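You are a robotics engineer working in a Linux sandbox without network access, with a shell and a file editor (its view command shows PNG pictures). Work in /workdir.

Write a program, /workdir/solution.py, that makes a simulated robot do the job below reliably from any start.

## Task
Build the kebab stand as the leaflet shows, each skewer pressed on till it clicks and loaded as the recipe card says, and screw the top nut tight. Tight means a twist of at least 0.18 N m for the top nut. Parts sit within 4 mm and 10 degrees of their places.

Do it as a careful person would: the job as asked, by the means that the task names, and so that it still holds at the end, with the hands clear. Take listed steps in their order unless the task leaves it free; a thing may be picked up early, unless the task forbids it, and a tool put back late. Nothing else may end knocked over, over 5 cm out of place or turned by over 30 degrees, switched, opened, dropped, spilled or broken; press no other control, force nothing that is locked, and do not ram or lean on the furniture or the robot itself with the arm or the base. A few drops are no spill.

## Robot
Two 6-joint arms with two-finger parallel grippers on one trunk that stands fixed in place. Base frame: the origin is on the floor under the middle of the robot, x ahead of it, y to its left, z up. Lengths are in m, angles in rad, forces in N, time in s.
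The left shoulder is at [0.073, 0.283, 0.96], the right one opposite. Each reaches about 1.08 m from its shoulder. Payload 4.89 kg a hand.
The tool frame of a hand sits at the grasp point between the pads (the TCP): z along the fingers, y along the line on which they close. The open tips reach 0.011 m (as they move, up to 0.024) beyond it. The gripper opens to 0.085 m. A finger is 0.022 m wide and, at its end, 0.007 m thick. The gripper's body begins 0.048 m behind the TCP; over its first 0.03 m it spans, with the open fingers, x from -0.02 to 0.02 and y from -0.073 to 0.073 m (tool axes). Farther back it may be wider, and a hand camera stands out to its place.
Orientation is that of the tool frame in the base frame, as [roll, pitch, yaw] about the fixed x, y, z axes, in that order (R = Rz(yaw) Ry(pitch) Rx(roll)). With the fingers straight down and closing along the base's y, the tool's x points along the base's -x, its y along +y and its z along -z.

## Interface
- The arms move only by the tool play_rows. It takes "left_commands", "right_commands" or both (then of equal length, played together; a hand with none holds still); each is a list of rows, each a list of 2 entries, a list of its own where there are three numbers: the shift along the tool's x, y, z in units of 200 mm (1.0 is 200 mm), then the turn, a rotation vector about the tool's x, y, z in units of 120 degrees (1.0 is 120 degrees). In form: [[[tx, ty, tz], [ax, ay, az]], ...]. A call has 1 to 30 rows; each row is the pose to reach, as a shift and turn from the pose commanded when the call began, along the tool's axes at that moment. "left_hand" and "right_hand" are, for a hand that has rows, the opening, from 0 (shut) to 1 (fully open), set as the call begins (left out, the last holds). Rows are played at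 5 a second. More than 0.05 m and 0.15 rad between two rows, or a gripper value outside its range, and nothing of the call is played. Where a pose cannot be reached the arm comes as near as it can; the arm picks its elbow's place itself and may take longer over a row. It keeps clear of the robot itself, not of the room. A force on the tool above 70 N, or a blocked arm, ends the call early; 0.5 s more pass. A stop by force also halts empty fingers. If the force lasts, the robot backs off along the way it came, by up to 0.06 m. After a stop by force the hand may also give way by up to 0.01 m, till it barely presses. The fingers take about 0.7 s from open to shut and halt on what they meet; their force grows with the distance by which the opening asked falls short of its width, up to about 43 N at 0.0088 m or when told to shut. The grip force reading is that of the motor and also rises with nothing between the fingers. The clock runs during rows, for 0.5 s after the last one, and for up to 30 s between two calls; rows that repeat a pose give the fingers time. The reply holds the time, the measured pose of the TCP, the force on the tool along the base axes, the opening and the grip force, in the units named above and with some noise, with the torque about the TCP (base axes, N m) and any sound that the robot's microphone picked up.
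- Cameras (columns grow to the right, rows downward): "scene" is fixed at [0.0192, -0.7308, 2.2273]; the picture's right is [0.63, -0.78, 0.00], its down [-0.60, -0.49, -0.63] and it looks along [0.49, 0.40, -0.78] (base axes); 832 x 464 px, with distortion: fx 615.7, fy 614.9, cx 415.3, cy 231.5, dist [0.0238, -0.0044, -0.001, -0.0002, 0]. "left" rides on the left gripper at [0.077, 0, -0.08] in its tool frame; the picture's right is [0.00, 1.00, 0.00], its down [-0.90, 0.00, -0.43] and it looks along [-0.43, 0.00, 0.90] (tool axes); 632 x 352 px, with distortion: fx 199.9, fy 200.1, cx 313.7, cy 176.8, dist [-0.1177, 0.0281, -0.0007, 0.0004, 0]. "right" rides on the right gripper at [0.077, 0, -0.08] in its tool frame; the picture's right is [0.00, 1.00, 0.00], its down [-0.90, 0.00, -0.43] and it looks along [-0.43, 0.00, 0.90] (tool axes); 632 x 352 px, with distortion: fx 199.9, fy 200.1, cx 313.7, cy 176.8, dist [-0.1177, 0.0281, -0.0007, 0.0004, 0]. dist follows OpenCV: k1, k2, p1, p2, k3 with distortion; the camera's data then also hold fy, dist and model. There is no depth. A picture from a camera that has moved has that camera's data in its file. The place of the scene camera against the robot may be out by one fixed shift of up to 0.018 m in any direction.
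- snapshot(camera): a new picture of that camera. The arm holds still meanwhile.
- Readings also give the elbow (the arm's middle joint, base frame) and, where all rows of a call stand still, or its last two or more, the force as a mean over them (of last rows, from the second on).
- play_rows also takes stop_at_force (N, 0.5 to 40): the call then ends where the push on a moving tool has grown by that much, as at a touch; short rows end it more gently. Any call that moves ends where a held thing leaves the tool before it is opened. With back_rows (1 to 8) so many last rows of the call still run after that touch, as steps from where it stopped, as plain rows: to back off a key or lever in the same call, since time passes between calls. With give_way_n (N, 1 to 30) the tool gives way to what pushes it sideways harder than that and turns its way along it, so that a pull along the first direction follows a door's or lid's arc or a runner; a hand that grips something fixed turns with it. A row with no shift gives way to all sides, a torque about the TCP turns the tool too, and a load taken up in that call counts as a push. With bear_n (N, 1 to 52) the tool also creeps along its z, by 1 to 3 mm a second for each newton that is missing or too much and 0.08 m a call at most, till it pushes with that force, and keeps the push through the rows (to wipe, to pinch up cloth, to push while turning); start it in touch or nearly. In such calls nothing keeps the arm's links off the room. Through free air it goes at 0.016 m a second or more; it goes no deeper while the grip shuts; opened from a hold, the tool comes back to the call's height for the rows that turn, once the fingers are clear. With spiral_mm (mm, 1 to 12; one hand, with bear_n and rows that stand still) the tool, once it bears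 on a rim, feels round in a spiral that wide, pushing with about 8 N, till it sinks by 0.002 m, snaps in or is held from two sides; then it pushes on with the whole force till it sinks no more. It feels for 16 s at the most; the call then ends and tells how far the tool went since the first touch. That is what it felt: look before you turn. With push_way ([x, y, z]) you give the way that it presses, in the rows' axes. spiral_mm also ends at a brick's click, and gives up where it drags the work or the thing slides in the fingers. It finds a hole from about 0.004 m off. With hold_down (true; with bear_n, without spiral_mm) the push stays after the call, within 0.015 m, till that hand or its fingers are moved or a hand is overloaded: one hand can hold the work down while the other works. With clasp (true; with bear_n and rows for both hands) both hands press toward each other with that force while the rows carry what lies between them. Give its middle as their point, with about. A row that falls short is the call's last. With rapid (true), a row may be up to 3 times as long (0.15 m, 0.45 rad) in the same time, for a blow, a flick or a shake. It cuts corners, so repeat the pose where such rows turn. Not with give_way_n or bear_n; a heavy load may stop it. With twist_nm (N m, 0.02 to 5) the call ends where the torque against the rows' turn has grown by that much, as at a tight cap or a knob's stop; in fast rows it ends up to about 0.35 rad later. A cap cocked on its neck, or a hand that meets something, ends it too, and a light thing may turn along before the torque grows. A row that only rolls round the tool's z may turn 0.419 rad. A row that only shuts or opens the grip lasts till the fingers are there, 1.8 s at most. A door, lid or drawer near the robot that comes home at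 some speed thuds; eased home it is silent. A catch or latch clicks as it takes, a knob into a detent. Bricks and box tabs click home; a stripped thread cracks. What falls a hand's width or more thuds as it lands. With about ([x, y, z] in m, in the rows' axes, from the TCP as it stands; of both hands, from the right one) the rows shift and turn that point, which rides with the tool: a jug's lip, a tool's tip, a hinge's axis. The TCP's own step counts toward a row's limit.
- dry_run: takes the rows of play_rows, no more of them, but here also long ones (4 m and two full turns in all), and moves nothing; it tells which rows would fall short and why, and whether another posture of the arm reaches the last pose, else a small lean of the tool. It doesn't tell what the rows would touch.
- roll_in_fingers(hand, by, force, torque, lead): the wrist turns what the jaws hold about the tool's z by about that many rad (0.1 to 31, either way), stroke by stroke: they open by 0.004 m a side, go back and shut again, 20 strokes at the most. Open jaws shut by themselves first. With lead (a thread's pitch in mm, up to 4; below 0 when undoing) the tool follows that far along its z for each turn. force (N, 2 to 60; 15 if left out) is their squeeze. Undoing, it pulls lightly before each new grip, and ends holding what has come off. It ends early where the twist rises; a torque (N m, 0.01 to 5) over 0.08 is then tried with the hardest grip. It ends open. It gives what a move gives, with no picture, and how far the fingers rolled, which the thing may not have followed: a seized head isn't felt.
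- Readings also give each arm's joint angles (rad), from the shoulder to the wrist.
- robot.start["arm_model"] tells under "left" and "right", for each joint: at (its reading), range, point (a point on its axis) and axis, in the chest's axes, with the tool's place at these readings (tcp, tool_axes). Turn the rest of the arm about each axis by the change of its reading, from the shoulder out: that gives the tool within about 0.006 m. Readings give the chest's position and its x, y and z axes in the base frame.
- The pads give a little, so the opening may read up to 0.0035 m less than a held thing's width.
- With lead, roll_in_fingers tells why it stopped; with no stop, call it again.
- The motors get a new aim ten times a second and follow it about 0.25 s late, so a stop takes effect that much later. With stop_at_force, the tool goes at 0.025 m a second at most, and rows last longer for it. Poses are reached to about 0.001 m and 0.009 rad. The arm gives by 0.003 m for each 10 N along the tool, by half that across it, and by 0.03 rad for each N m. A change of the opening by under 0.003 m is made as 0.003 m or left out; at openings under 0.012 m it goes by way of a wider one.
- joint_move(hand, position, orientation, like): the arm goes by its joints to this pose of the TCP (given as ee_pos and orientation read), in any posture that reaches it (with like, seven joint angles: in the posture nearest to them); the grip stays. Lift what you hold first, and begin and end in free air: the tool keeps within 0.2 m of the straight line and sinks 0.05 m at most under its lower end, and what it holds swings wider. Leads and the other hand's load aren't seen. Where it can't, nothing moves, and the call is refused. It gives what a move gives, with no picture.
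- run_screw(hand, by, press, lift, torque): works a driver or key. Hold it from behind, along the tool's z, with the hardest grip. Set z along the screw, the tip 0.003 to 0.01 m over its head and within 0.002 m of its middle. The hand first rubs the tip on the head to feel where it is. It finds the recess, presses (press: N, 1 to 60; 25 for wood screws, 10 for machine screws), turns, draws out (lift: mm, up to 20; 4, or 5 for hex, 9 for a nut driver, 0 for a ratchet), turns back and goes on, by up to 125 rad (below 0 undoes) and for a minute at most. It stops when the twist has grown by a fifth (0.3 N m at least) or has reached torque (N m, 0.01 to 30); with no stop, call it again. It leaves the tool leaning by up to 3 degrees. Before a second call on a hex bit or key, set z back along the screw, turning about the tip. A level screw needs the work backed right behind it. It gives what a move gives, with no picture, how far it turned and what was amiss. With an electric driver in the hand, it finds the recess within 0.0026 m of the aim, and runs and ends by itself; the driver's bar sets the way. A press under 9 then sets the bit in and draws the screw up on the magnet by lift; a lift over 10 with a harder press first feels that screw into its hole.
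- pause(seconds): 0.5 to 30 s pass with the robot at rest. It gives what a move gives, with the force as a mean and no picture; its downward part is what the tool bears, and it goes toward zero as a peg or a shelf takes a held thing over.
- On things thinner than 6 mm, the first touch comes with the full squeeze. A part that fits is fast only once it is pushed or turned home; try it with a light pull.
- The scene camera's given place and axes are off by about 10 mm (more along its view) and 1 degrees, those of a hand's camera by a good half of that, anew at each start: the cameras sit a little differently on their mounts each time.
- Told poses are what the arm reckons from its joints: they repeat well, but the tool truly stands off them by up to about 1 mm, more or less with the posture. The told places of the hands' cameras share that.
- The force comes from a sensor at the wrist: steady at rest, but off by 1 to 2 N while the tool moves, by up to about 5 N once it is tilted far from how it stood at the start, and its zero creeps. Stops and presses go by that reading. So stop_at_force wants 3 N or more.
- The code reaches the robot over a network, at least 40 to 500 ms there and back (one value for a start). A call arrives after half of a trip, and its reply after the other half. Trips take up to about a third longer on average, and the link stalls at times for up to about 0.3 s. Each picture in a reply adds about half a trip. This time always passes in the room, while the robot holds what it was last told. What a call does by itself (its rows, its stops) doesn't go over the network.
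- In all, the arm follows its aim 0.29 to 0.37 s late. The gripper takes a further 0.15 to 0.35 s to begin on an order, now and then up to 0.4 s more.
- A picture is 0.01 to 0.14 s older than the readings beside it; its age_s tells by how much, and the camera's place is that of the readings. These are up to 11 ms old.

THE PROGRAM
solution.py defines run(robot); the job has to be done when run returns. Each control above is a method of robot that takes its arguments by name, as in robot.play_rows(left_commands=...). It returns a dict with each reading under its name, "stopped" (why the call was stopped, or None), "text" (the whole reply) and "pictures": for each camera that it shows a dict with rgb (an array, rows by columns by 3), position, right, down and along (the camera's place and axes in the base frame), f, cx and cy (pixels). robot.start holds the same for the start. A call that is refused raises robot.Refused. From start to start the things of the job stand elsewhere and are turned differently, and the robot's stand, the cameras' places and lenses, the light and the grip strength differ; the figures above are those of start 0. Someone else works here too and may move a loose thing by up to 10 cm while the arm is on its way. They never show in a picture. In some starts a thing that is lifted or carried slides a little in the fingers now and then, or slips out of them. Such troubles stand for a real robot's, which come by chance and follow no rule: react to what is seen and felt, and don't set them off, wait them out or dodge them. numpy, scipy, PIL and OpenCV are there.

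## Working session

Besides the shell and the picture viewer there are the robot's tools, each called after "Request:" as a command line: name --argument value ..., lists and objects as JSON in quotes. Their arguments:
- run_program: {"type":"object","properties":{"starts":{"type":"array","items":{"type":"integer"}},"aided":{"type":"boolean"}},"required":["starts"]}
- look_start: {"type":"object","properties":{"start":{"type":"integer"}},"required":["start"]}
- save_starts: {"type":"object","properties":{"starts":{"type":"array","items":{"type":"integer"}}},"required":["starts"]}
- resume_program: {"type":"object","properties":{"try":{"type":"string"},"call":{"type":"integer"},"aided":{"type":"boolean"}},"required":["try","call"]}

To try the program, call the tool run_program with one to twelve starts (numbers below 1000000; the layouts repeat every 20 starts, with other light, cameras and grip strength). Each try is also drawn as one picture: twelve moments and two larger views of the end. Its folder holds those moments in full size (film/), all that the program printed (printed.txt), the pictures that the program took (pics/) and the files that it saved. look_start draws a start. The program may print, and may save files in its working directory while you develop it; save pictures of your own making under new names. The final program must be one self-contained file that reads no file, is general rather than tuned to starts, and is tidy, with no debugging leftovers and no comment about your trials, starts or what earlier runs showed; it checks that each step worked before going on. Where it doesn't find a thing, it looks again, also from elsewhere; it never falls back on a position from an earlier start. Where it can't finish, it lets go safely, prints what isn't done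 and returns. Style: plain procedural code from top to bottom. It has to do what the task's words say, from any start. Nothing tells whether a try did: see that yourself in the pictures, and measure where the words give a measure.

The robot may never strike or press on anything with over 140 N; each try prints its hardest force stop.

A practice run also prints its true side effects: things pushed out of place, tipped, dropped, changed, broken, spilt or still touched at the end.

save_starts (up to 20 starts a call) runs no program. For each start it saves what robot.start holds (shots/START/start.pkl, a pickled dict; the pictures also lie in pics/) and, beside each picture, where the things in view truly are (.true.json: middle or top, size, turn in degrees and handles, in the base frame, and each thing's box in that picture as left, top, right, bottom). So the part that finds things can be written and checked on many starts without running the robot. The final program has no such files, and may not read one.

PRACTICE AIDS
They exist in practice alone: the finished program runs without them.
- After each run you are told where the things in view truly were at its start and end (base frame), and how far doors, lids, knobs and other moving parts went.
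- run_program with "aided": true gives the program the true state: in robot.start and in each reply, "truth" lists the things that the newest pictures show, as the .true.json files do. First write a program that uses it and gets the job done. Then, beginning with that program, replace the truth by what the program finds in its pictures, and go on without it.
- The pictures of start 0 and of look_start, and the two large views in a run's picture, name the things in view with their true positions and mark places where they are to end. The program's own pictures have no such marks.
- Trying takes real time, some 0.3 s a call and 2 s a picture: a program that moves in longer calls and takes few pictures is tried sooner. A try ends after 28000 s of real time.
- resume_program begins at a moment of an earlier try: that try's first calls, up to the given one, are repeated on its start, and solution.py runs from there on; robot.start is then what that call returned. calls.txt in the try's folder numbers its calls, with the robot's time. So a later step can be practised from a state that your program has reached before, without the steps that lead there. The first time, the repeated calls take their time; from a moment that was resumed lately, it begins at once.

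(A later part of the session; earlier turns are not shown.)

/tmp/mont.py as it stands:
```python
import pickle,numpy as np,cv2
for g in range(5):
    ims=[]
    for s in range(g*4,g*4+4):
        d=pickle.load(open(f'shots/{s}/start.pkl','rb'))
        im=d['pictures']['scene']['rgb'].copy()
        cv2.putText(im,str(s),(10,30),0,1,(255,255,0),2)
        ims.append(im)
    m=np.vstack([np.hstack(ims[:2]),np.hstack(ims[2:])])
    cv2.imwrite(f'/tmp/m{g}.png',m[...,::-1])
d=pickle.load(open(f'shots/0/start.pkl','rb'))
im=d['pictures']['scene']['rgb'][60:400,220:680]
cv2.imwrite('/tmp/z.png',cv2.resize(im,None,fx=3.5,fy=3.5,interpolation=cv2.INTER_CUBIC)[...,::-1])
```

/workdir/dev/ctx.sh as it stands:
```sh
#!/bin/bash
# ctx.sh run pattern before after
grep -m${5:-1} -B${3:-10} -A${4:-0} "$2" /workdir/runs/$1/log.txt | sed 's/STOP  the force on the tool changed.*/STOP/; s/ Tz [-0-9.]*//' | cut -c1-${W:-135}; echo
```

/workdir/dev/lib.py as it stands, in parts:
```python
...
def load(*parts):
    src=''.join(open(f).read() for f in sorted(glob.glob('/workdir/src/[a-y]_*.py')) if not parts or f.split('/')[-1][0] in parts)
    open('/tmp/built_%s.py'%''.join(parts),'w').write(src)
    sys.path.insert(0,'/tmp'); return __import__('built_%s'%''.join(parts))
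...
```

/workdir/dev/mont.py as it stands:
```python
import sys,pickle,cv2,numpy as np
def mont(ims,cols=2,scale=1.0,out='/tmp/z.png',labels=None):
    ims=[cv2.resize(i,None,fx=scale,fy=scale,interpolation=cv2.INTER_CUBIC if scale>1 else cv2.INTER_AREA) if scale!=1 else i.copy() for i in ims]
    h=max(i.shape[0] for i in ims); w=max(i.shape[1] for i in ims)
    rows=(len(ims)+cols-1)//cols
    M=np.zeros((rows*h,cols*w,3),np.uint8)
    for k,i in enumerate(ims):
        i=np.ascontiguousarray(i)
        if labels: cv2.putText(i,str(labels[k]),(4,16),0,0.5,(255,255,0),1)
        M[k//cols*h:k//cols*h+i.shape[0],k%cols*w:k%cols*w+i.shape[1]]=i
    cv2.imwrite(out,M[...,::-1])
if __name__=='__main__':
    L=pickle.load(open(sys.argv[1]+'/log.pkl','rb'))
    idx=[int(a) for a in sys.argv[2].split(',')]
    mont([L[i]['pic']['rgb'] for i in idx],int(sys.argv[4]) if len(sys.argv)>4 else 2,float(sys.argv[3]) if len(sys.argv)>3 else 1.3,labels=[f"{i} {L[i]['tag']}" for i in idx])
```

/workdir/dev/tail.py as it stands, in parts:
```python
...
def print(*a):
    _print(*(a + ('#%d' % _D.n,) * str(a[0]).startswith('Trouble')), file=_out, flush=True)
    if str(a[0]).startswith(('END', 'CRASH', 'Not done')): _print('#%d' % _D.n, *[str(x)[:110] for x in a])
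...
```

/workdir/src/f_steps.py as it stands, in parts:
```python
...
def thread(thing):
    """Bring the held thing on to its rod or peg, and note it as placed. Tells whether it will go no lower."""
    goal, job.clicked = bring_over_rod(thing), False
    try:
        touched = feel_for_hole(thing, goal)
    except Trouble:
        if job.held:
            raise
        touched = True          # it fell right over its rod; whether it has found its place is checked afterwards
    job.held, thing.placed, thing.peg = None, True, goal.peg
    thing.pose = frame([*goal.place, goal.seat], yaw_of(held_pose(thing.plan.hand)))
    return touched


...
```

Request:
run_program --starts '[1038,1005,1004,1014,1036,1017,1006,1013,1008,1027,1019,1003]' --aided true

```text
start 1038: the program ran to its end; ended at 1357 s after 619 calls; force stops 0; side effects: none; picture: runs/034_start1038/film.png
truly, at the start (base frame, m): kebab stand middle [0.84, -0.15, 0.826], turned -90.0 degrees; corn wheel middle [0.988, -0.046, 0.753], turned -152.0 degrees; onion round middle [0.696, -0.075, 0.748], turned 165.0 degrees; courgette round middle [1.013, -0.177, 0.749], turned 110.0 degrees; tomato chunk middle [0.908, 0.071, 0.759], turned 137.0 degrees; courgette round middle [1.02, 0.296, 0.749], turned 9.0 degrees; tomato chunk middle [1.019, 0.044, 0.751], turned -6.0 degrees; corn wheel middle [0.728, 0.162, 0.761], turned -43.0 degrees; onion round middle [0.711, 0.36, 0.748], turned 102.0 degrees; onion round middle [0.794, 0.333, 0.748], turned -126.0 degrees; courgette round middle [0.887, 0.344, 0.749], turned -16.0 degrees; tomato chunk middle [0.839, 0.086, 0.759], turned 138.0 degrees; corn wheel middle [0.685, 0.25, 0.76], turned 20.0 degrees; three-armed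 holder middle [0.951, -0.382, 0.749], turned -114.0 degrees; butter cup middle [0.832, -0.437, 0.751], turned -28.0 degrees; upright skewer middle [0.701, -0.346, 0.811], turned -94.0 degrees
truly, at the end (base frame, m): kebab stand middle [0.84, -0.151, 0.826], turned -91.0 degrees; corn wheel middle [0.893, -0.122, 0.839], turned -151.0 degrees; onion round middle [0.893, -0.122, 0.777], turned 167.0 degrees; courgette round middle [0.814, -0.165, 0.778], turned 110.0 degrees; courgette round middle [0.815, -0.076, 0.821], turned -39.0 degrees; tomato chunk middle [0.816, -0.076, 0.841], turned -37.0 degrees; corn wheel middle [0.816, -0.076, 0.781], turned -48.0 degrees; onion round middle [0.815, -0.076, 0.803], turned 102.0 degrees; onion round middle [0.814, -0.166, 0.844], turned -146.0 degrees; courgette round middle [0.892, -0.122, 0.795], turned -12.0 degrees; tomato chunk middle [0.815, -0.166, 0.798], turned 153.0 degrees; corn wheel middle [0.814, -0.166, 0.822], turned 19.0 degrees; three-armed holder middle [0.854, -0.122, 0.869], turned -90.0 degrees; butter cup middle [0.841, -0.121, 0.889], turned -28.0 degrees; upright skewer middle [0.814, -0.166, 0.816], turned -95.0 degrees; upright skewer middle [0.893, -0.122, 0.816], turned -105.0 degrees
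#618 END real 2015 ALL IN PLACE

start 1005: the program ran to its end; ended at 1536 s after 667 calls; force stops 0; side effects: kebab tomato2 broken; kebab tomato3 broken; picture: runs/034_start1005/film.png
truly, at the start (base frame, m): kebab stand middle [0.84, -0.05, 0.826], turned -90.0 degrees; corn wheel middle [0.851, 0.111, 0.757], turned -7.0 degrees; onion round middle [0.982, -0.03, 0.748], turned -92.0 degrees; courgette round middle [1.03, 0.152, 0.749], turned 87.0 degrees; tomato chunk middle [0.935, 0.153, 0.759], turned 71.0 degrees; courgette round middle [0.694, 0.354, 0.757], turned 56.0 degrees; tomato chunk middle [0.795, 0.391, 0.759], turned 76.0 degrees; corn wheel middle [0.685, 0.263, 0.76], turned 87.0 degrees; onion round middle [0.681, 0.06, 0.748], turned 88.0 degrees; onion round middle [0.874, 0.36, 0.756], turned -43.0 degrees; courgette round middle [0.871, 0.225, 0.757], turned 123.0 degrees; tomato chunk middle [0.703, 0.139, 0.759], turned -36.0 degrees; corn wheel middle [0.991, 0.472, 0.753], turned 92.0 degrees; three-armed holder middle [0.851, -0.275, 0.749], turned 104.0 degrees; butter cup middle [0.809, -0.444, 0.751], turned -95.0 degrees; upright skewer middle [0.715, -0.234, 0.811], turned -91.0 degrees
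truly, at the end (base frame, m): kebab stand middle [0.84, -0.05, 0.826], turned -90.0 degrees; corn wheel middle [0.851, 0.111, 0.757], turned -7.0 degrees; onion round middle [0.892, -0.02, 0.777], turned -93.0 degrees; courgette round middle [1.03, 0.152, 0.749], turned 87.0 degrees; tomato chunk middle [0.935, 0.153, 0.759], turned 71.0 degrees; courgette round middle [0.814, -0.066, 0.778], turned 59.0 degrees; tomato chunk middle [0.794, 0.391, 0.759], turned 77.0 degrees; corn wheel middle [0.685, 0.263, 0.76], turned 87.0 degrees; onion round middle [0.681, 0.06, 0.748], turned 88.0 degrees; onion round middle [0.815, 0.025, 0.803], turned -45.0 degrees; courgette round middle [0.891, -0.019, 0.795], turned 119.0 degrees; tomato chunk middle [0.702, 0.139, 0.759], turned -35.0 degrees; corn wheel middle [0.814, 0.025, 0.781], turned 42.0 degrees; three-armed holder middle [0.851, -0.275, 0.749], turned 104.0 degrees; butter cup middle [0.809, -0.444, 0.751], turned -95.0 degrees; upright skewer middle [0.814, -0.065, 0.816], turned -95.0 degrees
#663 Not done: the fingers have not got the tomato. 8 of the 18 things are on the stand, and the nut is not tight.
#666 END real 1654 MISSING hol0.869 cup0.889 cou0.821 tom0.841 tom0.815 cor0.839 tom0.798 cor0.822 oni0.844

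start 1004: the program ran to its end; ended at 1368 s after 617 calls; force stops 0; side effects: none; picture: runs/034_start1004/film.png
truly, at the start (base frame, m): kebab stand middle [0.777, -0.019, 0.826], turned -5.0 degrees; corn wheel middle [0.57, 0.02, 0.753], turned 116.0 degrees; onion round middle [0.785, 0.489, 0.748], turned 90.0 degrees; courgette round middle [0.855, 0.277, 0.757], turned -109.0 degrees; tomato chunk middle [0.763, 0.272, 0.759], turned 111.0 degrees; courgette round middle [0.724, 0.188, 0.757], turned -115.0 degrees; tomato chunk middle [0.953, 0.19, 0.751], turned -134.0 degrees; corn wheel middle [0.6, 0.352, 0.761], turned -100.0 degrees; onion round middle [0.574, 0.214, 0.756], turned -91.0 degrees; onion round middle [0.602, 0.273, 0.756], turned 94.0 degrees; courgette round middle [0.753, 0.372, 0.757], turned 98.0 degrees; tomato chunk middle [0.963, 0.365, 0.751], turned -35.0 degrees; corn wheel middle [0.706, 0.491, 0.753], turned -111.0 degrees; three-armed holder middle [0.797, -0.211, 0.749], turned 111.0 degrees; butter cup middle [0.868, -0.357, 0.751], turned -49.0 degrees; upright skewer middle [0.608, -0.182, 0.811], turned -67.0 degrees
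truly, at the end (base frame, m): kebab stand middle [0.777, -0.021, 0.826], turned -6.0 degrees; corn wheel middle [0.754, 0.034, 0.839], turned 117.0 degrees; onion round middle [0.755, 0.034, 0.777], turned 92.0 degrees; courgette round middle [0.754, 0.034, 0.795], turned -106.0 degrees; tomato chunk middle [0.752, 0.034, 0.815], turned 110.0 degrees; courgette round middle [0.701, -0.039, 0.821], turned -115.0 degrees; tomato chunk middle [0.701, -0.038, 0.841], turned -132.0 degrees; corn wheel middle [0.79, -0.048, 0.822], turned -98.0 degrees; onion round middle [0.79, -0.048, 0.844], turned -95.0 degrees; onion round middle [0.7, -0.039, 0.803], turned 93.0 degrees; courgette round middle [0.79, -0.047, 0.778], turned 99.0 degrees; tomato chunk middle [0.79, -0.047, 0.798], turned -35.0 degrees; corn wheel middle [0.701, -0.038, 0.781], turned -118.0 degrees; three-armed holder middle [0.736, -0.023, 0.869], turned 114.0 degrees; butter cup middle [0.749, -0.018, 0.889], turned -54.0 degrees; upright skewer middle [0.79, -0.048, 0.816], turned -68.0 degrees
#616 END real 2033 ALL IN PLACE

start 1014: the program ran to its end; ended at 1739 s after 742 calls; force stops 0; side effects: none; picture: runs/034_start1014/film.png
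truly, at the start (base frame, m): kebab stand middle [0.74, 0.0, 0.826], turned -90.0 degrees; corn wheel middle [0.768, 0.538, 0.753], turned -94.0 degrees; onion round middle [0.603, 0.224, 0.756], turned -103.0 degrees; courgette round middle [0.684, 0.19, 0.757], turned -135.0 degrees; tomato chunk middle [0.652, 0.306, 0.759], turned -138.0 degrees; courgette round middle [0.91, 0.226, 0.754], turned -146.0 degrees; tomato chunk middle [0.602, 0.095, 0.751], turned -50.0 degrees; corn wheel middle [0.604, -0.042, 0.753], turned -94.0 degrees; onion round middle [0.896, 0.083, 0.748], turned 116.0 degrees; onion round middle [0.82, 0.43, 0.756], turned 94.0 degrees; courgette round middle [0.822, 0.354, 0.757], turned -154.0 degrees; tomato chunk middle [0.917, 0.453, 0.751], turned -81.0 degrees; corn wheel middle [0.585, 0.424, 0.76], turned -21.0 degrees; three-armed holder middle [0.755, -0.202, 0.749], turned -178.0 degrees; butter cup middle [0.867, -0.205, 0.751], turned -91.0 degrees; upright skewer middle [0.613, -0.194, 0.811], turned -89.0 degrees
truly, at the end (base frame, m): kebab stand middle [0.74, -0.001, 0.826], turned -89.0 degrees; corn wheel middle [0.713, 0.073, 0.781], turned -89.0 degrees; onion round middle [0.714, 0.073, 0.803], turned -102.0 degrees; courgette round middle [0.792, 0.028, 0.795], turned -132.0 degrees; tomato chunk middle [0.791, 0.03, 0.815], turned -138.0 degrees; courgette round middle [0.714, 0.073, 0.821], turned -145.0 degrees; tomato chunk middle [0.713, 0.072, 0.841], turned -47.0 degrees; corn wheel middle [0.714, -0.018, 0.822], turned -95.0 degrees; onion round middle [0.714, -0.017, 0.844], turned 117.0 degrees; onion round middle [0.792, 0.029, 0.777], turned 93.0 degrees; courgette round middle [0.714, -0.018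, 0.778], turned -151.0 degrees; tomato chunk middle [0.713, -0.017, 0.798], turned -76.0 degrees; corn wheel middle [0.792, 0.029, 0.839], turned -14.0 degrees; three-armed holder middle [0.734, 0.017, 0.869], turned 151.0 degrees; butter cup middle [0.739, 0.028, 0.889], turned -91.0 degrees; upright skewer middle [0.714, -0.017, 0.816], turned -89.0 degrees
#741 END real 2411 ALL IN PLACE

start 1036: the program ran to its end; ended at 1592 s after 732 calls; force stops 0; side effects: none; picture: runs/034_start1036/film.png
truly, at the start (base frame, m): kebab stand middle [0.84, 0.0, 0.826], turned -90.0 degrees; corn wheel middle [0.705, 0.185, 0.761], turned -168.0 degrees; onion round middle [0.952, 0.221, 0.756], turned -178.0 degrees; courgette round middle [0.973, -0.079, 0.749], turned -82.0 degrees; tomato chunk middle [0.986, 0.15, 0.751], turned 57.0 degrees; courgette round middle [0.853, 0.489, 0.749], turned 85.0 degrees; tomato chunk middle [0.856, 0.279, 0.759], turned -17.0 degrees; corn wheel middle [0.757, 0.379, 0.761], turned -54.0 degrees; onion round middle [1.04, 0.482, 0.748], turned 85.0 degrees; onion round middle [0.853, 0.365, 0.756], turned 26.0 degrees; courgette round middle [0.728, 0.51, 0.749], turned -64.0 degrees; tomato chunk middle [0.963, 0.373, 0.759], turned 25.0 degrees; corn wheel middle [0.699, 0.043, 0.753], turned -82.0 degrees; three-armed holder middle [0.897, -0.205, 0.749], turned 112.0 degrees; butter cup middle [0.841, -0.43, 0.751], turned 36.0 degrees; upright skewer middle [0.699, -0.168, 0.811], turned -80.0 degrees
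truly, at the end (base frame, m): kebab stand middle [0.842, 0.0, 0.826], turned -91.0 degrees; corn wheel middle [0.815, -0.016, 0.822], turned -167.0 degrees; onion round middle [0.818, 0.075, 0.803], turned 178.0 degrees; courgette round middle [0.819, 0.074, 0.821], turned -94.0 degrees; tomato chunk middle [0.819, 0.075, 0.841], turned 33.0 degrees; courgette round middle [0.894, 0.029, 0.795], turned 81.0 degrees; tomato chunk middle [0.893, 0.028, 0.815], turned -13.0 degrees; corn wheel middle [0.818, 0.074, 0.781], turned -53.0 degrees; onion round middle [0.816, -0.015, 0.844], turned -14.0 degrees; onion round middle [0.895, 0.029, 0.777], turned 28.0 degrees; courgette round middle [0.816, -0.015, 0.778], turned -66.0 degrees; tomato chunk middle [0.817, -0.016, 0.798], turned 25.0 degrees; corn wheel middle [0.895, 0.027, 0.839], turned -81.0 degrees; three-armed holder middle [0.836, 0.017, 0.869], turned 149.0 degrees; butter cup middle [0.843, 0.029, 0.889], turned 35.0 degrees; upright skewer middle [0.818, 0.075, 0.816], turned -81.0 degrees
#731 END real 2454 ALL IN PLACE

start 1017: the program ran to its end; ended at 1512 s after 675 calls; force stops 0; side effects: kebab tomato3 broken; picture: runs/034_start1017/film.png
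truly, at the start (base frame, m): kebab stand middle [0.86, -0.05, 0.826], turned -87.0 degrees; corn wheel middle [0.713, 0.044, 0.753], turned 94.0 degrees; onion round middle [0.792, 0.118, 0.753], turned -90.0 degrees; courgette round middle [0.851, 0.424, 0.749], turned 29.0 degrees; tomato chunk middle [1.002, 0.191, 0.756], turned 86.0 degrees; courgette round middle [0.997, 0.056, 0.749], turned 168.0 degrees; tomato chunk middle [0.955, 0.328, 0.759], turned -92.0 degrees; corn wheel middle [0.722, 0.307, 0.761], turned 21.0 degrees; onion round middle [0.8, 0.342, 0.756], turned 89.0 degrees; onion round middle [0.892, 0.259, 0.756], turned -31.0 degrees; courgette round middle [0.685, 0.173, 0.756], turned 85.0 degrees; tomato chunk middle [0.978, 0.42, 0.751], turned 60.0 degrees; corn wheel middle [0.758, 0.454, 0.753], turned 118.0 degrees; three-armed holder middle [0.906, -0.274, 0.749], turned -88.0 degrees; butter cup middle [0.908, -0.476, 0.751], turned 68.0 degrees; upright skewer middle [0.743, -0.228, 0.811], turned -96.0 degrees
truly, at the end (base frame, m): kebab stand middle [0.86, -0.05, 0.826], turned -88.0 degrees; corn wheel middle [0.713, 0.044, 0.753], turned 94.0 degrees; onion round middle [0.792, 0.118, 0.753], turned -90.0 degrees; courgette round middle [0.835, -0.066, 0.778], turned 34.0 degrees; tomato chunk middle [1.002, 0.191, 0.756], turned 86.0 degrees; courgette round middle [0.997, 0.056, 0.749], turned 168.0 degrees; tomato chunk middle [0.955, 0.328, 0.759], turned -92.0 degrees; corn wheel middle [0.722, 0.307, 0.761], turned 21.0 degrees; onion round middle [0.911, -0.019, 0.777], turned 93.0 degrees; onion round middle [0.83, 0.024, 0.803], turned -19.0 degrees; courgette round middle [0.91, -0.019, 0.795], turned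 90.0 degrees; tomato chunk middle [0.978, 0.42, 0.751], turned 60.0 degrees; corn wheel middle [0.83, 0.025, 0.781], turned 117.0 degrees; three-armed holder middle [0.906, -0.274, 0.749], turned -88.0 degrees; butter cup middle [0.908, -0.476, 0.751], turned 68.0 degrees; upright skewer middle [0.834, -0.066, 0.816], turned -97.0 degrees
#671 Not done: the fingers have not got the tomato. 8 of the 18 things are on the stand, and the nut is not tight.
#674 END real 1637 MISSING hol0.869 cup0.889 cou0.821 tom0.841 tom0.815 cor0.839 tom0.798 cor0.822 oni0.844

start 1006: the program ran to its end; ended at 1833 s after 831 calls; force stops 0; side effects: none; picture: runs/034_start1006/film.png
truly, at the start (base frame, m): kebab stand middle [0.74, -0.1, 0.826], turned -90.0 degrees; corn wheel middle [0.725, 0.102, 0.761], turned 170.0 degrees; onion round middle [0.902, -0.155, 0.748], turned 106.0 degrees; courgette round middle [0.792, 0.085, 0.757], turned 107.0 degrees; tomato chunk middle [0.594, -0.024, 0.751], turned -88.0 degrees; courgette round middle [0.92, -0.014, 0.749], turned -60.0 degrees; tomato chunk middle [0.879, 0.355, 0.751], turned -52.0 degrees; corn wheel middle [0.627, 0.093, 0.758], turned 38.0 degrees; onion round middle [0.893, 0.242, 0.756], turned 91.0 degrees; onion round middle [0.742, 0.22, 0.756], turned -3.0 degrees; courgette round middle [0.914, 0.156, 0.757], turned -38.0 degrees; tomato chunk middle [0.73, 0.43, 0.751], turned 142.0 degrees; corn wheel middle [0.557, 0.367, 0.753], turned 87.0 degrees; three-armed holder middle [0.695, -0.501, 0.749], turned 93.0 degrees; butter cup middle [0.858, -0.309, 0.751], turned -71.0 degrees; upright skewer middle [0.653, -0.271, 0.811], turned -100.0 degrees
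truly, at the end (base frame, m): kebab stand middle [0.741, -0.101, 0.826], turned -91.0 degrees; corn wheel middle [0.715, -0.117, 0.822], turned 171.0 degrees; onion round middle [0.716, -0.117, 0.844], turned 103.0 degrees; courgette round middle [0.794, -0.074, 0.795], turned 107.0 degrees; tomato chunk middle [0.717, -0.027, 0.841], turned -92.0 degrees; courgette round middle [0.717, -0.026, 0.821], turned -76.0 degrees; tomato chunk middle [0.795, -0.074, 0.815], turned -56.0 degrees; corn wheel middle [0.794, -0.073, 0.839], turned 31.0 degrees; onion round middle [0.794, -0.073, 0.777], turned 91.0 degrees; onion round middle [0.717, -0.026, 0.803], turned 0.0 degrees; courgette round middle [0.716, -0.117, 0.778], turned -38.0 degrees; tomato chunk middle [0.716, -0.117, 0.798], turned 142.0 degrees; corn wheel middle [0.718, -0.026, 0.781], turned 87.0 degrees; three-armed holder middle [0.736, -0.083, 0.869], turned 150.0 degrees; butter cup middle [0.742, -0.072, 0.889], turned -77.0 degrees; upright skewer middle [0.715, -0.116, 0.816], turned -98.0 degrees
#830 END real 2589 ALL IN PLACE

start 1013: the program ran to its end; ended at 1135 s after 488 calls; force stops 0; side effects: none; picture: runs/034_start1013/film.png
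truly, at the start (base frame, m): kebab stand middle [0.872, -0.156, 0.826], turned 177.0 degrees; corn wheel middle [0.698, 0.113, 0.761], turned -18.0 degrees; onion round middle [0.683, -0.045, 0.748], turned 6.0 degrees; courgette round middle [0.691, -0.197, 0.749], turned -139.0 degrees; tomato chunk middle [0.995, 0.006, 0.756], turned 5.0 degrees; courgette round middle [0.972, 0.251, 0.757], turned -171.0 degrees; tomato chunk middle [0.704, 0.33, 0.751], turned 29.0 degrees; corn wheel middle [0.899, 0.354, 0.753], turned 112.0 degrees; onion round middle [0.798, 0.141, 0.756], turned 4.0 degrees; onion round middle [0.818, 0.235, 0.756], turned 65.0 degrees; courgette round middle [0.904, 0.243, 0.757], turned -120.0 degrees; tomato chunk middle [0.804, 0.054, 0.759], turned 42.0 degrees; corn wheel middle [0.697, 0.227, 0.761], turned 177.0 degrees; three-armed holder middle [0.982, -0.363, 0.749], turned 93.0 degrees; butter cup middle [0.847, -0.466, 0.751], turned 11.0 degrees; upright skewer middle [0.756, -0.384, 0.811], turned -91.0 degrees
truly, at the end (base frame, m): kebab stand middle [0.872, -0.156, 0.826], turned 177.0 degrees; corn wheel middle [0.698, 0.113, 0.761], turned -18.0 degrees; onion round middle [0.683, -0.045, 0.748], turned 6.0 degrees; courgette round middle [0.691, -0.197, 0.749], turned -139.0 degrees; tomato chunk middle [0.995, 0.006, 0.756], turned 5.0 degrees; courgette round middle [0.972, 0.251, 0.757], turned -171.0 degrees; tomato chunk middle [0.704, 0.33, 0.751], turned 29.0 degrees; corn wheel middle [0.899, 0.354, 0.753], turned 112.0 degrees; onion round middle [0.798, 0.141, 0.756], turned 4.0 degrees; onion round middle [0.818, 0.235, 0.756], turned 65.0 degrees; courgette round middle [0.904, 0.243, 0.757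], turned -120.0 degrees; tomato chunk middle [0.804, 0.054, 0.759], turned 42.0 degrees; corn wheel middle [0.697, 0.227, 0.761], turned 177.0 degrees; three-armed holder middle [0.982, -0.363, 0.749], turned 93.0 degrees; butter cup middle [0.847, -0.466, 0.751], turned 11.0 degrees; upright skewer middle [0.899, -0.21, 0.816], turned -90.0 degrees
#485 Not done: no skewer is to be seen. 2 of the 18 things are on the stand, and the nut is not tight.
#487 END real 1251 MISSING hol0.869 cup0.889 cor0.781 oni0.802 cou0.821 tom0.841 oni0.776 cou0.794 tom0.815 cor0.839 cou0.777 tom

start 1008: the program ran to its end; ended at 1809 s after 760 calls; force stops 0; side effects: kebab tomato3 broken; picture: runs/034_start1008/film.png
truly, at the start (base frame, m): kebab stand middle [0.698, -0.158, 0.826], turned -4.0 degrees; corn wheel middle [0.879, -0.096, 0.753], turned 124.0 degrees; onion round middle [0.703, 0.08, 0.756], turned -43.0 degrees; courgette round middle [0.811, -0.018, 0.749], turned -179.0 degrees; tomato chunk middle [0.912, -0.179, 0.751], turned -164.0 degrees; courgette round middle [0.593, 0.342, 0.749], turned -109.0 degrees; tomato chunk middle [0.824, 0.341, 0.751], turned 158.0 degrees; corn wheel middle [0.88, 0.205, 0.761], turned 143.0 degrees; onion round middle [0.777, 0.092, 0.756], turned 99.0 degrees; onion round middle [0.772, 0.184, 0.756], turned -156.0 degrees; courgette round middle [0.95, 0.343, 0.749], turned -109.0 degrees; tomato chunk middle [0.847, 0.07, 0.759], turned -72.0 degrees; corn wheel middle [0.742, -0.013, 0.753], turned 108.0 degrees; three-armed holder middle [0.828, -0.344, 0.749], turned -43.0 degrees; butter cup middle [0.622, -0.539, 0.751], turned -62.0 degrees; upright skewer middle [0.653, -0.32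, 0.811], turned -110.0 degrees
truly, at the end (base frame, m): kebab stand middle [0.698, -0.158, 0.826], turned -4.0 degrees; corn wheel middle [0.622, -0.18, 0.781], turned 124.0 degrees; onion round middle [0.673, -0.104, 0.777], turned -39.0 degrees; courgette round middle [0.712, -0.186, 0.778], turned 178.0 degrees; tomato chunk middle [0.712, -0.186, 0.798], turned -162.0 degrees; courgette round middle [0.623, -0.179, 0.821], turned -107.0 degrees; tomato chunk middle [0.673, -0.105, 0.815], turned 159.0 degrees; corn wheel middle [0.713, -0.186, 0.822], turned 144.0 degrees; onion round middle [0.654, 0.003, 0.748], turned 97.0 degrees; onion round middle [0.624, -0.179, 0.803], turned -156.0 degrees; courgette round middle [0.673, -0.105, 0.795], turned -103.0 degrees; tomato chunk middle [0.847, 0.07, 0.759], turned -72.0 degrees; corn wheel middle [0.742, -0.013, 0.753], turned 108.0 degrees; three-armed holder middle [0.828, -0.344, 0.749], turned -43.0 degrees; butter cup middle [0.622, -0.539, 0.751], turned -62.0 degrees; upright skewer middle [0.712, -0.185, 0.816], turned -110.0 degrees
#755 Not done: the fingers have not got the tomato. 12 of the 18 things are on the stand, and the nut is not tight.
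#759 END real 1899 MISSING hol0.869 cup0.889 tom0.841 cor0.839 oni0.844

start 1027: the program ran to its end; ended at 1640 s after 666 calls; force stops 0; side effects: none; picture: runs/034_start1027/film.png
truly, at the start (base frame, m): kebab stand middle [0.735, -0.204, 0.826], turned -88.0 degrees; corn wheel middle [0.941, -0.12, 0.753], turned 162.0 degrees; onion round middle [0.789, 0.212, 0.756], turned -102.0 degrees; courgette round middle [0.9, 0.289, 0.749], turned -171.0 degrees; tomato chunk middle [0.884, 0.009, 0.759], turned 5.0 degrees; courgette round middle [0.778, 0.112, 0.757], turned 51.0 degrees; tomato chunk middle [0.96, 0.089, 0.751], turned -96.0 degrees; corn wheel middle [0.589, -0.06, 0.753], turned -87.0 degrees; onion round middle [0.906, 0.203, 0.753], turned -167.0 degrees; onion round middle [0.663, 0.22, 0.756], turned 64.0 degrees; courgette round middle [0.579, 0.114, 0.754], turned 50.0 degrees; tomato chunk middle [0.684, 0.328, 0.751], turned 99.0 degrees; corn wheel middle [0.668, 0.108, 0.761], turned 48.0 degrees; three-armed holder middle [0.764, -0.421, 0.749], turned 8.0 degrees; butter cup middle [0.675, -0.562, 0.751], turned -141.0 degrees; upright skewer middle [0.652, -0.37, 0.811], turned -86.0 degrees
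truly, at the end (base frame, m): kebab stand middle [0.735, -0.204, 0.826], turned -89.0 degrees; corn wheel middle [0.787, -0.174, 0.839], turned 164.0 degrees; onion round middle [0.707, -0.13, 0.803], turned -102.0 degrees; courgette round middle [0.787, -0.172, 0.795], turned 179.0 degrees; tomato chunk middle [0.787, -0.175, 0.815], turned 3.0 degrees; courgette round middle [0.709, -0.22, 0.778], turned 60.0 degrees; tomato chunk middle [0.708, -0.13, 0.841], turned -94.0 degrees; corn wheel middle [0.709, -0.13, 0.781], turned -89.0 degrees; onion round middle [0.71, -0.221, 0.844], turned -167.0 degrees; onion round middle [0.786, -0.172, 0.777], turned 59.0 degrees; courgette round middle [0.708, -0.13, 0.821], turned 49.0 degrees; tomato chunk middle [0.71, -0.221, 0.798], turned 97.0 degrees; corn wheel middle [0.711, -0.221, 0.822], turned 51.0 degrees; three-armed holder middle [0.729, -0.164, 0.869], turned 31.0 degrees; butter cup middle [0.735, -0.175, 0.889], turned -141.0 degrees; upright skewer middle [0.71, -0.22, 0.816], turned -86.0 degrees
#665 END real 2346 ALL IN PLACE

start 1019: the program ran to its end; ended at 1589 s after 680 calls; force stops 0; side effects: none; picture: runs/034_start1019/film.png
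truly, at the start (base frame, m): kebab stand middle [0.809, -0.016, 0.826], turned -88.0 degrees; corn wheel middle [0.721, 0.18, 0.761], turned -64.0 degrees; onion round middle [0.668, -0.005, 0.748], turned 167.0 degrees; courgette round middle [0.637, 0.368, 0.757], turned -44.0 degrees; tomato chunk middle [0.966, 0.189, 0.751], turned 22.0 degrees; courgette round middle [0.855, 0.264, 0.757], turned -137.0 degrees; tomato chunk middle [0.96, 0.027, 0.751], turned 86.0 degrees; corn wheel middle [0.661, 0.276, 0.761], turned -73.0 degrees; onion round middle [0.738, 0.371, 0.756], turned -1.0 degrees; onion round middle [0.816, 0.337, 0.756], turned 27.0 degrees; courgette round middle [0.943, 0.443, 0.749], turned 88.0 degrees; tomato chunk middle [0.934, 0.274, 0.759], turned 86.0 degrees; corn wheel middle [0.769, 0.493, 0.753], turned -41.0 degrees; three-armed holder middle [0.831, -0.251, 0.749], turned -156.0 degrees; butter cup middle [0.857, -0.434, 0.751], turned 101.0 degrees; upright skewer middle [0.678, -0.209, 0.811], turned -72.0 degrees
truly, at the end (base frame, m): kebab stand middle [0.809, -0.015, 0.826], turned -90.0 degrees; corn wheel middle [0.862, 0.015, 0.839], turned -64.0 degrees; onion round middle [0.783, -0.032, 0.844], turned 172.0 degrees; courgette round middle [0.784, 0.06, 0.821], turned -47.0 degrees; tomato chunk middle [0.783, 0.06, 0.841], turned -21.0 degrees; courgette round middle [0.86, 0.014, 0.795], turned -139.0 degrees; tomato chunk middle [0.86, 0.014, 0.815], turned 67.0 degrees; corn wheel middle [0.783, -0.032, 0.822], turned -78.0 degrees; onion round middle [0.861, 0.014, 0.777], turned 46.0 degrees; onion round middle [0.784, 0.059, 0.803], turned 27.0 degrees; courgette round middle [0.784, -0.031, 0.778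], turned 85.0 degrees; tomato chunk middle [0.784, -0.031, 0.798], turned 79.0 degrees; corn wheel middle [0.783, 0.059, 0.781], turned -50.0 degrees; three-armed holder middle [0.822, 0.013, 0.869], turned -91.0 degrees; butter cup middle [0.81, 0.014, 0.889], turned 103.0 degrees; upright skewer middle [0.783, -0.031, 0.816], turned -77.0 degrees
#679 END real 2337 ALL IN PLACE

start 1003: the program ran to its end; ended at 1942 s after 825 calls; force stops 0; side effects: none; picture: runs/034_start1003/film.png
truly, at the start (base frame, m): kebab stand middle [0.726, -0.205, 0.826], turned -90.0 degrees; corn wheel middle [0.616, 0.304, 0.753], turned -110.0 degrees; onion round middle [0.573, -0.259, 0.748], turned -6.0 degrees; courgette round middle [0.586, 0.02, 0.756], turned 78.0 degrees; tomato chunk middle [0.868, -0.096, 0.751], turned 24.0 degrees; courgette round middle [0.986, 0.267, 0.749], turned 162.0 degrees; tomato chunk middle [0.638, 0.2, 0.759], turned 31.0 degrees; corn wheel middle [0.755, 0.205, 0.761], turned -25.0 degrees; onion round middle [0.773, 0.088, 0.756], turned -83.0 degrees; onion round middle [0.842, -0.008, 0.756], turned -4.0 degrees; courgette round middle [0.879, 0.196, 0.757], turned -164.0 degrees; tomato chunk middle [0.838, 0.306, 0.751], turned -161.0 degrees; corn wheel middle [0.597, 0.125, 0.761], turned 49.0 degrees; three-armed holder middle [0.754, -0.413, 0.749], turned 84.0 degrees; butter cup middle [0.87, -0.627, 0.751], turned -136.0 degrees; upright skewer middle [0.651, -0.41, 0.811], turned -88.0 degrees
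truly, at the end (base frame, m): kebab stand middle [0.726, -0.204, 0.826], turned -90.0 degrees; corn wheel middle [0.7, -0.22, 0.822], turned -110.0 degrees; onion round middle [0.778, -0.175, 0.777], turned -8.0 degrees; courgette round middle [0.701, -0.128, 0.821], turned 80.0 degrees; tomato chunk middle [0.699, -0.219, 0.798], turned 24.0 degrees; courgette round middle [0.778, -0.175, 0.795], turned 158.0 degrees; tomato chunk middle [0.778, -0.174, 0.815], turned 32.0 degrees; corn wheel middle [0.778, -0.175, 0.839], turned 75.0 degrees; onion round middle [0.701, -0.131, 0.803], turned -84.0 degrees; onion round middle [0.7, -0.22, 0.844], turned -6.0 degrees; courgette round middle [0.7, -0.22, 0.778], turned -162.0 degrees; tomato chunk middle [0.701, -0.13, 0.841], turned -159.0 degrees; corn wheel middle [0.701, -0.129, 0.781], turned 44.0 degrees; three-armed holder middle [0.72, -0.186, 0.869], turned 150.0 degrees; butter cup middle [0.726, -0.175, 0.889], turned -136.0 degrees; upright skewer middle [0.7, -0.22, 0.816], turned -88.0 degrees
#822 Not done: no nut is to be seen. 17 of the 18 things are on the stand, and the nut is not tight.
#824 END real 2148 ALL IN PLACE
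```

```bash
cd /workdir; for s in 1038 1005 1004 1014 1036 1017 1006 1013 1008 1027 1019 1003; do echo "== $s: $(grep -h "^Trouble\|^ODD" runs/034_start$s/log.txt | cut -c1-120 | sed 's/Trouble: the //; s/Trouble: //' | tr '\n' '|' | cut -c1-520)"; done
```

```text
== 1038: 
== 1005: courgette is no longer where it was. #240|fingers have not got the tomato. #313|fingers have not got the tomato. #362|fingers have not got the tomato. #413|fingers have not got the tomato. #464|fingers have not got the tomato. #514|fingers have not got the tomato. #564|fingers have not got the tomato. #615|fingers have not got the tomato. #663|
== 1004: onion is no longer where it was. #376|
== 1014: fingers have not got the corn. #135|courgette slipped out of the left hand. #311|corn slipped out of the left hand. #445|holder slipped out of the right hand. #542|
== 1036: courgette slipped out of the right hand. #264|corn slipped out of the left hand. #408|
== 1017: onion slipped out of the left hand. #206|fingers have not got the tomato. #312|fingers have not got the tomato. #363|fingers have not got the tomato. #415|fingers have not got the tomato. #467|fingers have not got the tomato. #517|fingers have not got the tomato. #569|fingers have not got the tomato. #621|fingers have not got the tomato. #671|
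== 1006: skewer has slid down in the fingers. #58|fingers have not got the corn. #198|corn slipped out of the left hand. #251|corn slipped out of the left hand. #526|cup slipped out of the right hand. #645|
== 1013: recipe card asks for more courgette than is to be seen. #45|skewer slipped out of the right hand. #104|no skewer is to be seen. #201|no skewer is to be seen. #243|no skewer is to be seen. #284|no skewer is to be seen. #323|no skewer is to be seen. #364|no skewer is to be seen. #405|no skewer is to be seen. #444|no skewer is to be seen. #485|
== 1008: onion slipped out of the right hand. #210|fingers have not got the tomato. #392|fingers have not got the tomato. #444|fingers have not got the tomato. #495|fingers have not got the tomato. #550|fingers have not got the tomato. #598|fingers have not got the tomato. #652|fingers have not got the tomato. #703|fingers have not got the tomato. #755|
== 1027: corn is no longer where it was. #318|no holder is to be seen. #463|
== 1019: onion slipped out of the left hand. #184|onion is no longer where it was. #231|
== 1003: nut slipped out of the right hand. #453|no nut is to be seen. #495|nut is no longer where it was. #538|nut is no longer where it was. #585|no nut is to be seen. #627|nut is no longer where it was. #670|nut does not go on. #775|no nut is to be seen. #822|
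```

```bash
cd /workdir; python3 - <<'E'
import re,glob
for f in sorted(glob.glob('runs/034*/log.txt')):
    L=open(f).read().split('\n'); out=[]
    for i,l in enumerate(L):
        if ' TAKE tomato' in l:
            seq=[]
            for k in L[i+1:i+9]:
                if k.startswith('#'): break
                m=re.search(r' w (\S+) (\S+)',k)
                if m and ('hand=0.4' in k or seq): seq.append('%.1f/%.0f%s'%(float(m[1])*1000,float(m[2]),'!'*('STOP' in k)))
            out.append(l.split()[0]+' '+'>'.join(seq[:3]))
    print(f[14:18],' | '.join(out[:5]))
E
```

```text
1003 #236 40.3/0>37.3/10>37.3/10 | #300 40.3/0>36.4/9>36.4/10 | #337 40.3/0>36.7/9>36.7/9
1004 #239 40.0/0>36.3/11>36.3/10 | #282 40.0/0>36.3/7>36.3/8 | #326 40.5/0>36.7/11>36.7/11
1005 #302 40.0/0>39.5/1!>33.5/0 | #353 40.3/0>34.1/1!>34.1/1 | #404 40.3/0>34.3/0>34.3/0 | #455 40.0/0>34.1/1>34.1/0 | #504 40.3/0>34.3/0>34.3/0
1006 #397 40.4/0>36.8/8>36.8/9 | #437 40.4/0>36.8/10>36.8/9 | #480 40.4/0>36.8/8>36.8/8
1008 #296 40.3/0>36.5/8>36.5/9 | #339 40.3/0>37.1/9>37.1/10 | #382 40.0/0>34.6/0>34.6/0! | #433 40.3/0>34.6/0>34.6/0 | #487 40.3/0>34.6/0>34.6/0
1013 
1014 #276 40.0/0>36.8/11>36.8/11 | #371 40.0/0>36.8/10>36.8/10 | #414 40.4/0>36.8/10>36.8/11
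1017 #302 40.4/0>34.4/0!>34.4/0 | #352 40.4/0>34.4/0>34.4/0 | #405 40.4/0>34.4/0>34.4/0 | #457 40.4/0>34.4/0>34.4/0 | #507 40.4/0>34.4/0>34.4/0
1019 #45 40.4/0>36.4/7>36.4/7 | #356 40.4/0>36.8/9>36.8/9 | #416 40.0/0>36.8/9>36.8/9 | #458 40.0/0>36.8/10>36.8/10
1027 #233 40.5/0>37.2/7>37.2/7 | #295 40.5/0>36.9/8>36.9/8 | #382 40.5/0>36.9/6>36.9/6
1036 #228 39.9/0>36.7/7>36.7/8 | #329 39.9/0>36.7/8>36.7/8 | #374 40.3/0>36.7/10>36.7/9
1038 #254 40.5/0>36.5/11>36.5/11 | #298 40.5/0>37.2/8>37.2/8 | #317 40.0/0>36.7/10>36.7/9 | #379 40.5/0>36.7/8>36.7/8
```

```bash
cd /workdir; for s in 1005 1017 1008 1014 1006; do echo == $s; dev/ctx.sh 034_start$s "^Trouble: the fingers have not" 7 0 1 | cut -c1-175; done
```

```text
== 1005
  #305 t656 l hand=0.635 [0.7943 0.3912 0.8282] F [-0.4, -0.8, 1.1] w 0.0549 0.1  
  #306 measure tomato q1.00 moved [-0.1  0.   0. ] 0.0 err [-0.3  0.2  0. ] tilt 0
  #308 t661 l stop=4 [0.7944 0.3925 0.7741] F [-0.6, -0.4, 0.9] w 0.0549 0.0  
  #310 t664 l hand=0.471 [0.796  0.3928 0.7754] F [-0.4, -0.3, 0.7] w 0.04 0.1  
  #311 t666 l hand=0.4 [0.7958 0.3928 0.7745] F [-0.2, 0.1, 0.5] w 0.0395 1.3 STOP  the held thing left the tool; the com 
  #312 t668 l  [0.7958 0.3928 0.7746] F [-0.2, 0.0, 0.5] w 0.0335 0.2  
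  #313 t669 l  [0.7958 0.3928 0.7746] F [-0.4, 0.1, 0.5] w 0.0335 0.1  
Trouble: the fingers have not got the tomato. #313

== 1017
  #305 t632 l hand=0.635 [0.9759 0.4237 0.822 ] F [-0.1, 0.0, -0.1] w 0.0552 0.1  
  #306 measure tomato q0.99 moved [-0.2 -0.8  0. ] 0.0 err [-0.9  0.2  0. ] tilt 0
  #308 t637 l stop=4 [0.9773 0.4229 0.7674] F [-0.8, 0.6, 0.2] w 0.0552 0.1  
  #309 t638 l hand=0.471 [0.9772 0.4229 0.7673] F [-0.7, 0.4, 0.3] w 0.0404 0.0  
  #310 t640 l hand=0.4 [0.9772 0.4231 0.7673] F [-0.7, 0.3, -0.3] w 0.0344 0.1 STOP  the held thing left the tool; the com 
  #311 t642 l  [0.9773 0.4231 0.7674] F [-0.4, 0.2, -0.2] w 0.0344 0.1  
  #312 t644 l  [0.9773 0.4231 0.7674] F [-0.6, 0.2, -0.1] w 0.0344 0.0  
Trouble: the fingers have not got the tomato. #312

== 1008
#382 real 1024 TAKE tomato [0.847 0.07  0.748] left tilt 0 yaw -160 -> -160 stand rel 0.838 cost 1.2
  #386 t883 l hand=0.635 [0.8477 0.0704 0.8296] F [-0.8, 0.7, 0.7] w 0.0538 0.1  
  #387 measure tomato q0.99 moved [ 0.4 -0.2  0. ] 0.0 err [ 0.7 -0.2  0. ] tilt 0
  #389 t888 l stop=4 [0.8477 0.0701 0.774 ] F [-0.1, 1.1, 0.5] w 0.0538 0.1  
  #390 t890 l hand=0.471 [0.8477 0.0701 0.7738] F [-0.1, 1.3, 0.3] w 0.04 0.3  
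  #391 t892 l hand=0.4 [0.8473 0.0705 0.7733] F [-0.2, 0.5, 0.5] w 0.0346 0.0  
  #392 t892 l  [0.8474 0.0704 0.7738] F [-0.2, 0.9, 0.5] w 0.0346 0.1 STOP  the held thing left the tool; the com 
Trouble: the fingers have not got the tomato. #392

== 1014
#127 real 333 FIT_FOOD ('corn', 0, 1)
#127 real 335 TAKE corn [0.769 0.538 0.74 ] left tilt 0 yaw 100 -> 100 stand rel 0.821 cost 0.5
  #130 t293 l hand=0.729 [0.7688 0.5379 0.8201] F [-0.4, 0.5, 0.9] w 0.0624 0.0  
  #131 measure corn q1.00 moved [-0.5  0.1  0. ] 0.0 err [ 0.  -0.1  0. ] tilt 0
  #133 t298 l stop=4 [0.7684 0.538  0.7648] F [0.1, -0.4, 0.8] w 0.0624 0.1  
  #134 t300 l hand=0.506 [0.7684 0.538  0.7648] F [-0.1, -0.2, 0.7] w 0.0432 0.1  
  #135 t302 l  [0.7684 0.538  0.7648] F [0.1, -0.4, 0.7] w 0.0432 0.0  
Trouble: the fingers have not got the corn. #135

== 1006
#190 real 476 FIT_FOOD ('corn', 0, 1)
#190 real 478 TAKE corn [0.558 0.367 0.74 ] left tilt 0 yaw 100 -> 100 stand rel 0.821 cost 0.7
  #193 t421 l hand=0.729 [0.5579 0.3677 0.8197] F [-0.7, -0.1, 0.0] w 0.0624 0.2  
  #194 measure corn q1.00 moved [-0.5 -0.4  0. ] 0.0 err [ 0.1 -0.1  0. ] tilt 0
  #196 t426 l stop=4 [0.5567 0.367  0.7643] F [0.1, -0.4, 0.8] w 0.0624 0.1  
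  #197 t427 l hand=0.506 [0.5567 0.3671 0.7643] F [0.1, -0.6, 0.7] w 0.0432 0.1  
  #198 t429 l  [0.5566 0.3671 0.7643] F [0.0, -0.6, 0.7] w 0.0432 0.1  
Trouble: the fingers have not got the corn. #198
```

```bash
cd /workdir; for s in 1014 1006; do echo == $s; dev/ctx.sh 034_start$s "^Trouble: the fingers have not" 0 22 1 | grep -v "mount\|SURVEY\|TAKE_STOCK" | cut -c1-200 | tail -17; done; cd dev; python3 - <<'E'
import pickle,numpy as np
from mont import mont
ims=[]
for r,n in (('1014',131),('1006',194)):
    d=pickle.load(open('../runs/034_start%s/v%04d.pk'%(r,n),'rb')); ims.append(d['pic']['rgb'])
    print([t for t in d['truth'] if t['name'].startswith('corn')][:3][0])
mont(ims,2,1.0)
E
```

```text
== 1014
  #153 t342 r hand=1.0 [ 0.4995 -0.4999  1.0501] F [0.3, 0.0, -0.1] w 0.0852 0.1  
    sta[0.74  0.031] hol[ 0.754 -0.189] cup[ 0.868 -0.204] nut[ 0.651 -0.434] oni[0.819 0.43 ] cou[0.906 0.226]/ oni[0.603 0.224] cou[0
#177 real 451 FIT_FOOD ('corn', 0, 1)
#177 real 452 TAKE corn [0.683 0.514 0.74 ] left tilt 0 yaw 100 -> 100 stand rel 0.821 cost 0.6
  #181 t424 l hand=0.729 [0.6827 0.5138 0.8197] F [-1.2, 0.4, 0.3] w 0.0624 0.0  
  #182 measure corn q1.00 moved [-0.5 -0.1  0. ] 0.0 err [-0.7  0.2  0. ] tilt 0
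  #184 t429 l stop=4 [0.6822 0.5142 0.7654] F [-1.1, 0.2, 0.4] w 0.0624 0.0  
  #185 t432 l hand=0.506 [0.6822 0.5141 0.7656] F [-1.2, -0.2, 2.9] w 0.0476 19.1  
  #186 t433 l  [0.6822 0.5141 0.7655] F [-1.1, -0.4, 2.9] w 0.0476 18.9  
  #187 measure corn q1.00 moved [-0.5 -0.3  0. ] 0.0 err [-0.2 -0.2  0. ] tilt 0
  #191 held corn in bring_over_rod: err [-0.6 -0.   0.3] tilt 0
  #191 measure stand q1.00 moved [-0.2 -0.7  0. ] 0.0 err [-0.1  0.6  0. ] yaw -0.1 tilt 0
  #195 t450 l stop=4 [0.7149 0.0753 0.893 ] F [-0.8, 0.3, 0.3] w 0.0476 19.7  
  #196 t453 l stop=4 [0.7142 0.0752 0.8467] F [-1.1, -0.1, 0.1] w 0.0472 19.7  
  #197 t455 l hand=0.729 [0.7143 0.0752 0.8466] F [-0.9, 0.1, 0.2] w 0.0624 0.0  
#199 real 514 FIT_FOOD ('onion', 1, 1)

== 1006
  #201 t435 l hand=1.0 [0.5575 0.3656 0.9605] F [-0.1, -0.4, -0.2] w 0.0852 0.0  
  #214 t464 r hand=1.0 [ 0.4986 -0.4989  1.0508] F [0.2, 0.0, 0.0] w 0.0852 0.0  
    sta[ 0.741 -0.069] hol[ 0.709 -0.5  ] cup[ 0.859 -0.309] nut[ 0.778 -0.3  ] cou[0.914 0.156] cou[0.792 0.086] oni[0.893 0.242] oni[
#238 real 590 FIT_FOOD ('corn', 0, 1)
#238 real 592 TAKE corn [0.644 0.366 0.74 ] left tilt 0 yaw 100 -> 100 stand rel 0.821 cost 0.7
  #242 t540 l hand=0.729 [0.6426 0.3657 0.8201] F [-0.5, -0.5, 1.0] w 0.0624 0.0  
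  #243 measure corn q1.00 moved [-0.7 -0.8  0. ] 0.0 err [-0.  -0.5  0. ] tilt 0
  #245 t545 l stop=4 [0.6429 0.366  0.7652] F [-0.3, -0.6, 0.9] w 0.0624 0.1  
  #246 t548 l hand=0.506 [0.6428 0.366  0.7653] F [-0.7, -0.5, 0.8] w 0.0476 18.5  
  #247 t549 l  [0.6428 0.366  0.7653] F [-0.6, -0.7, 0.9] w 0.0476 18.2  
  #248 measure corn q1.00 moved [-0.5 -0.   0. ] 0.0 err [-0.5 -0.6  0. ] tilt 0
  #250 t553 l  [0.6734 0.1987 0.8691] F [-0.5, 0.1, 0.0] w 0.0428 0.0 STOP  the held thing left the tool; the com 
  #251 t555 l  [0.6734 0.1989 0.8691] F [-0.2, 0.1, -0.1] w 0.0428 0.2  
Trouble: the corn slipped out of the left hand. #251
#251 real 627 BACK_OFF 
  #252 t556 l hand=0.668 [0.6734 0.1989 0.8691] F [-0.2, 0.0, -0.4] w 0.0568 0.0  

{'name': 'corn wheel', 'centre': [0.768, 0.538, 0.753], 'size': [0.048, 0.048, 0.026], 'yaw': -94.0, 'tilt': 0, 'foot_top_z': [0.74, 0.766]}
{'name': 'corn wheel', 'centre': [0.725, 0.102, 0.761], 'size': [0.048, 0.048, 0.026], 'yaw': 170.0, 'tilt': 0, 'foot_top_z': [0.748, 0.774]}
```

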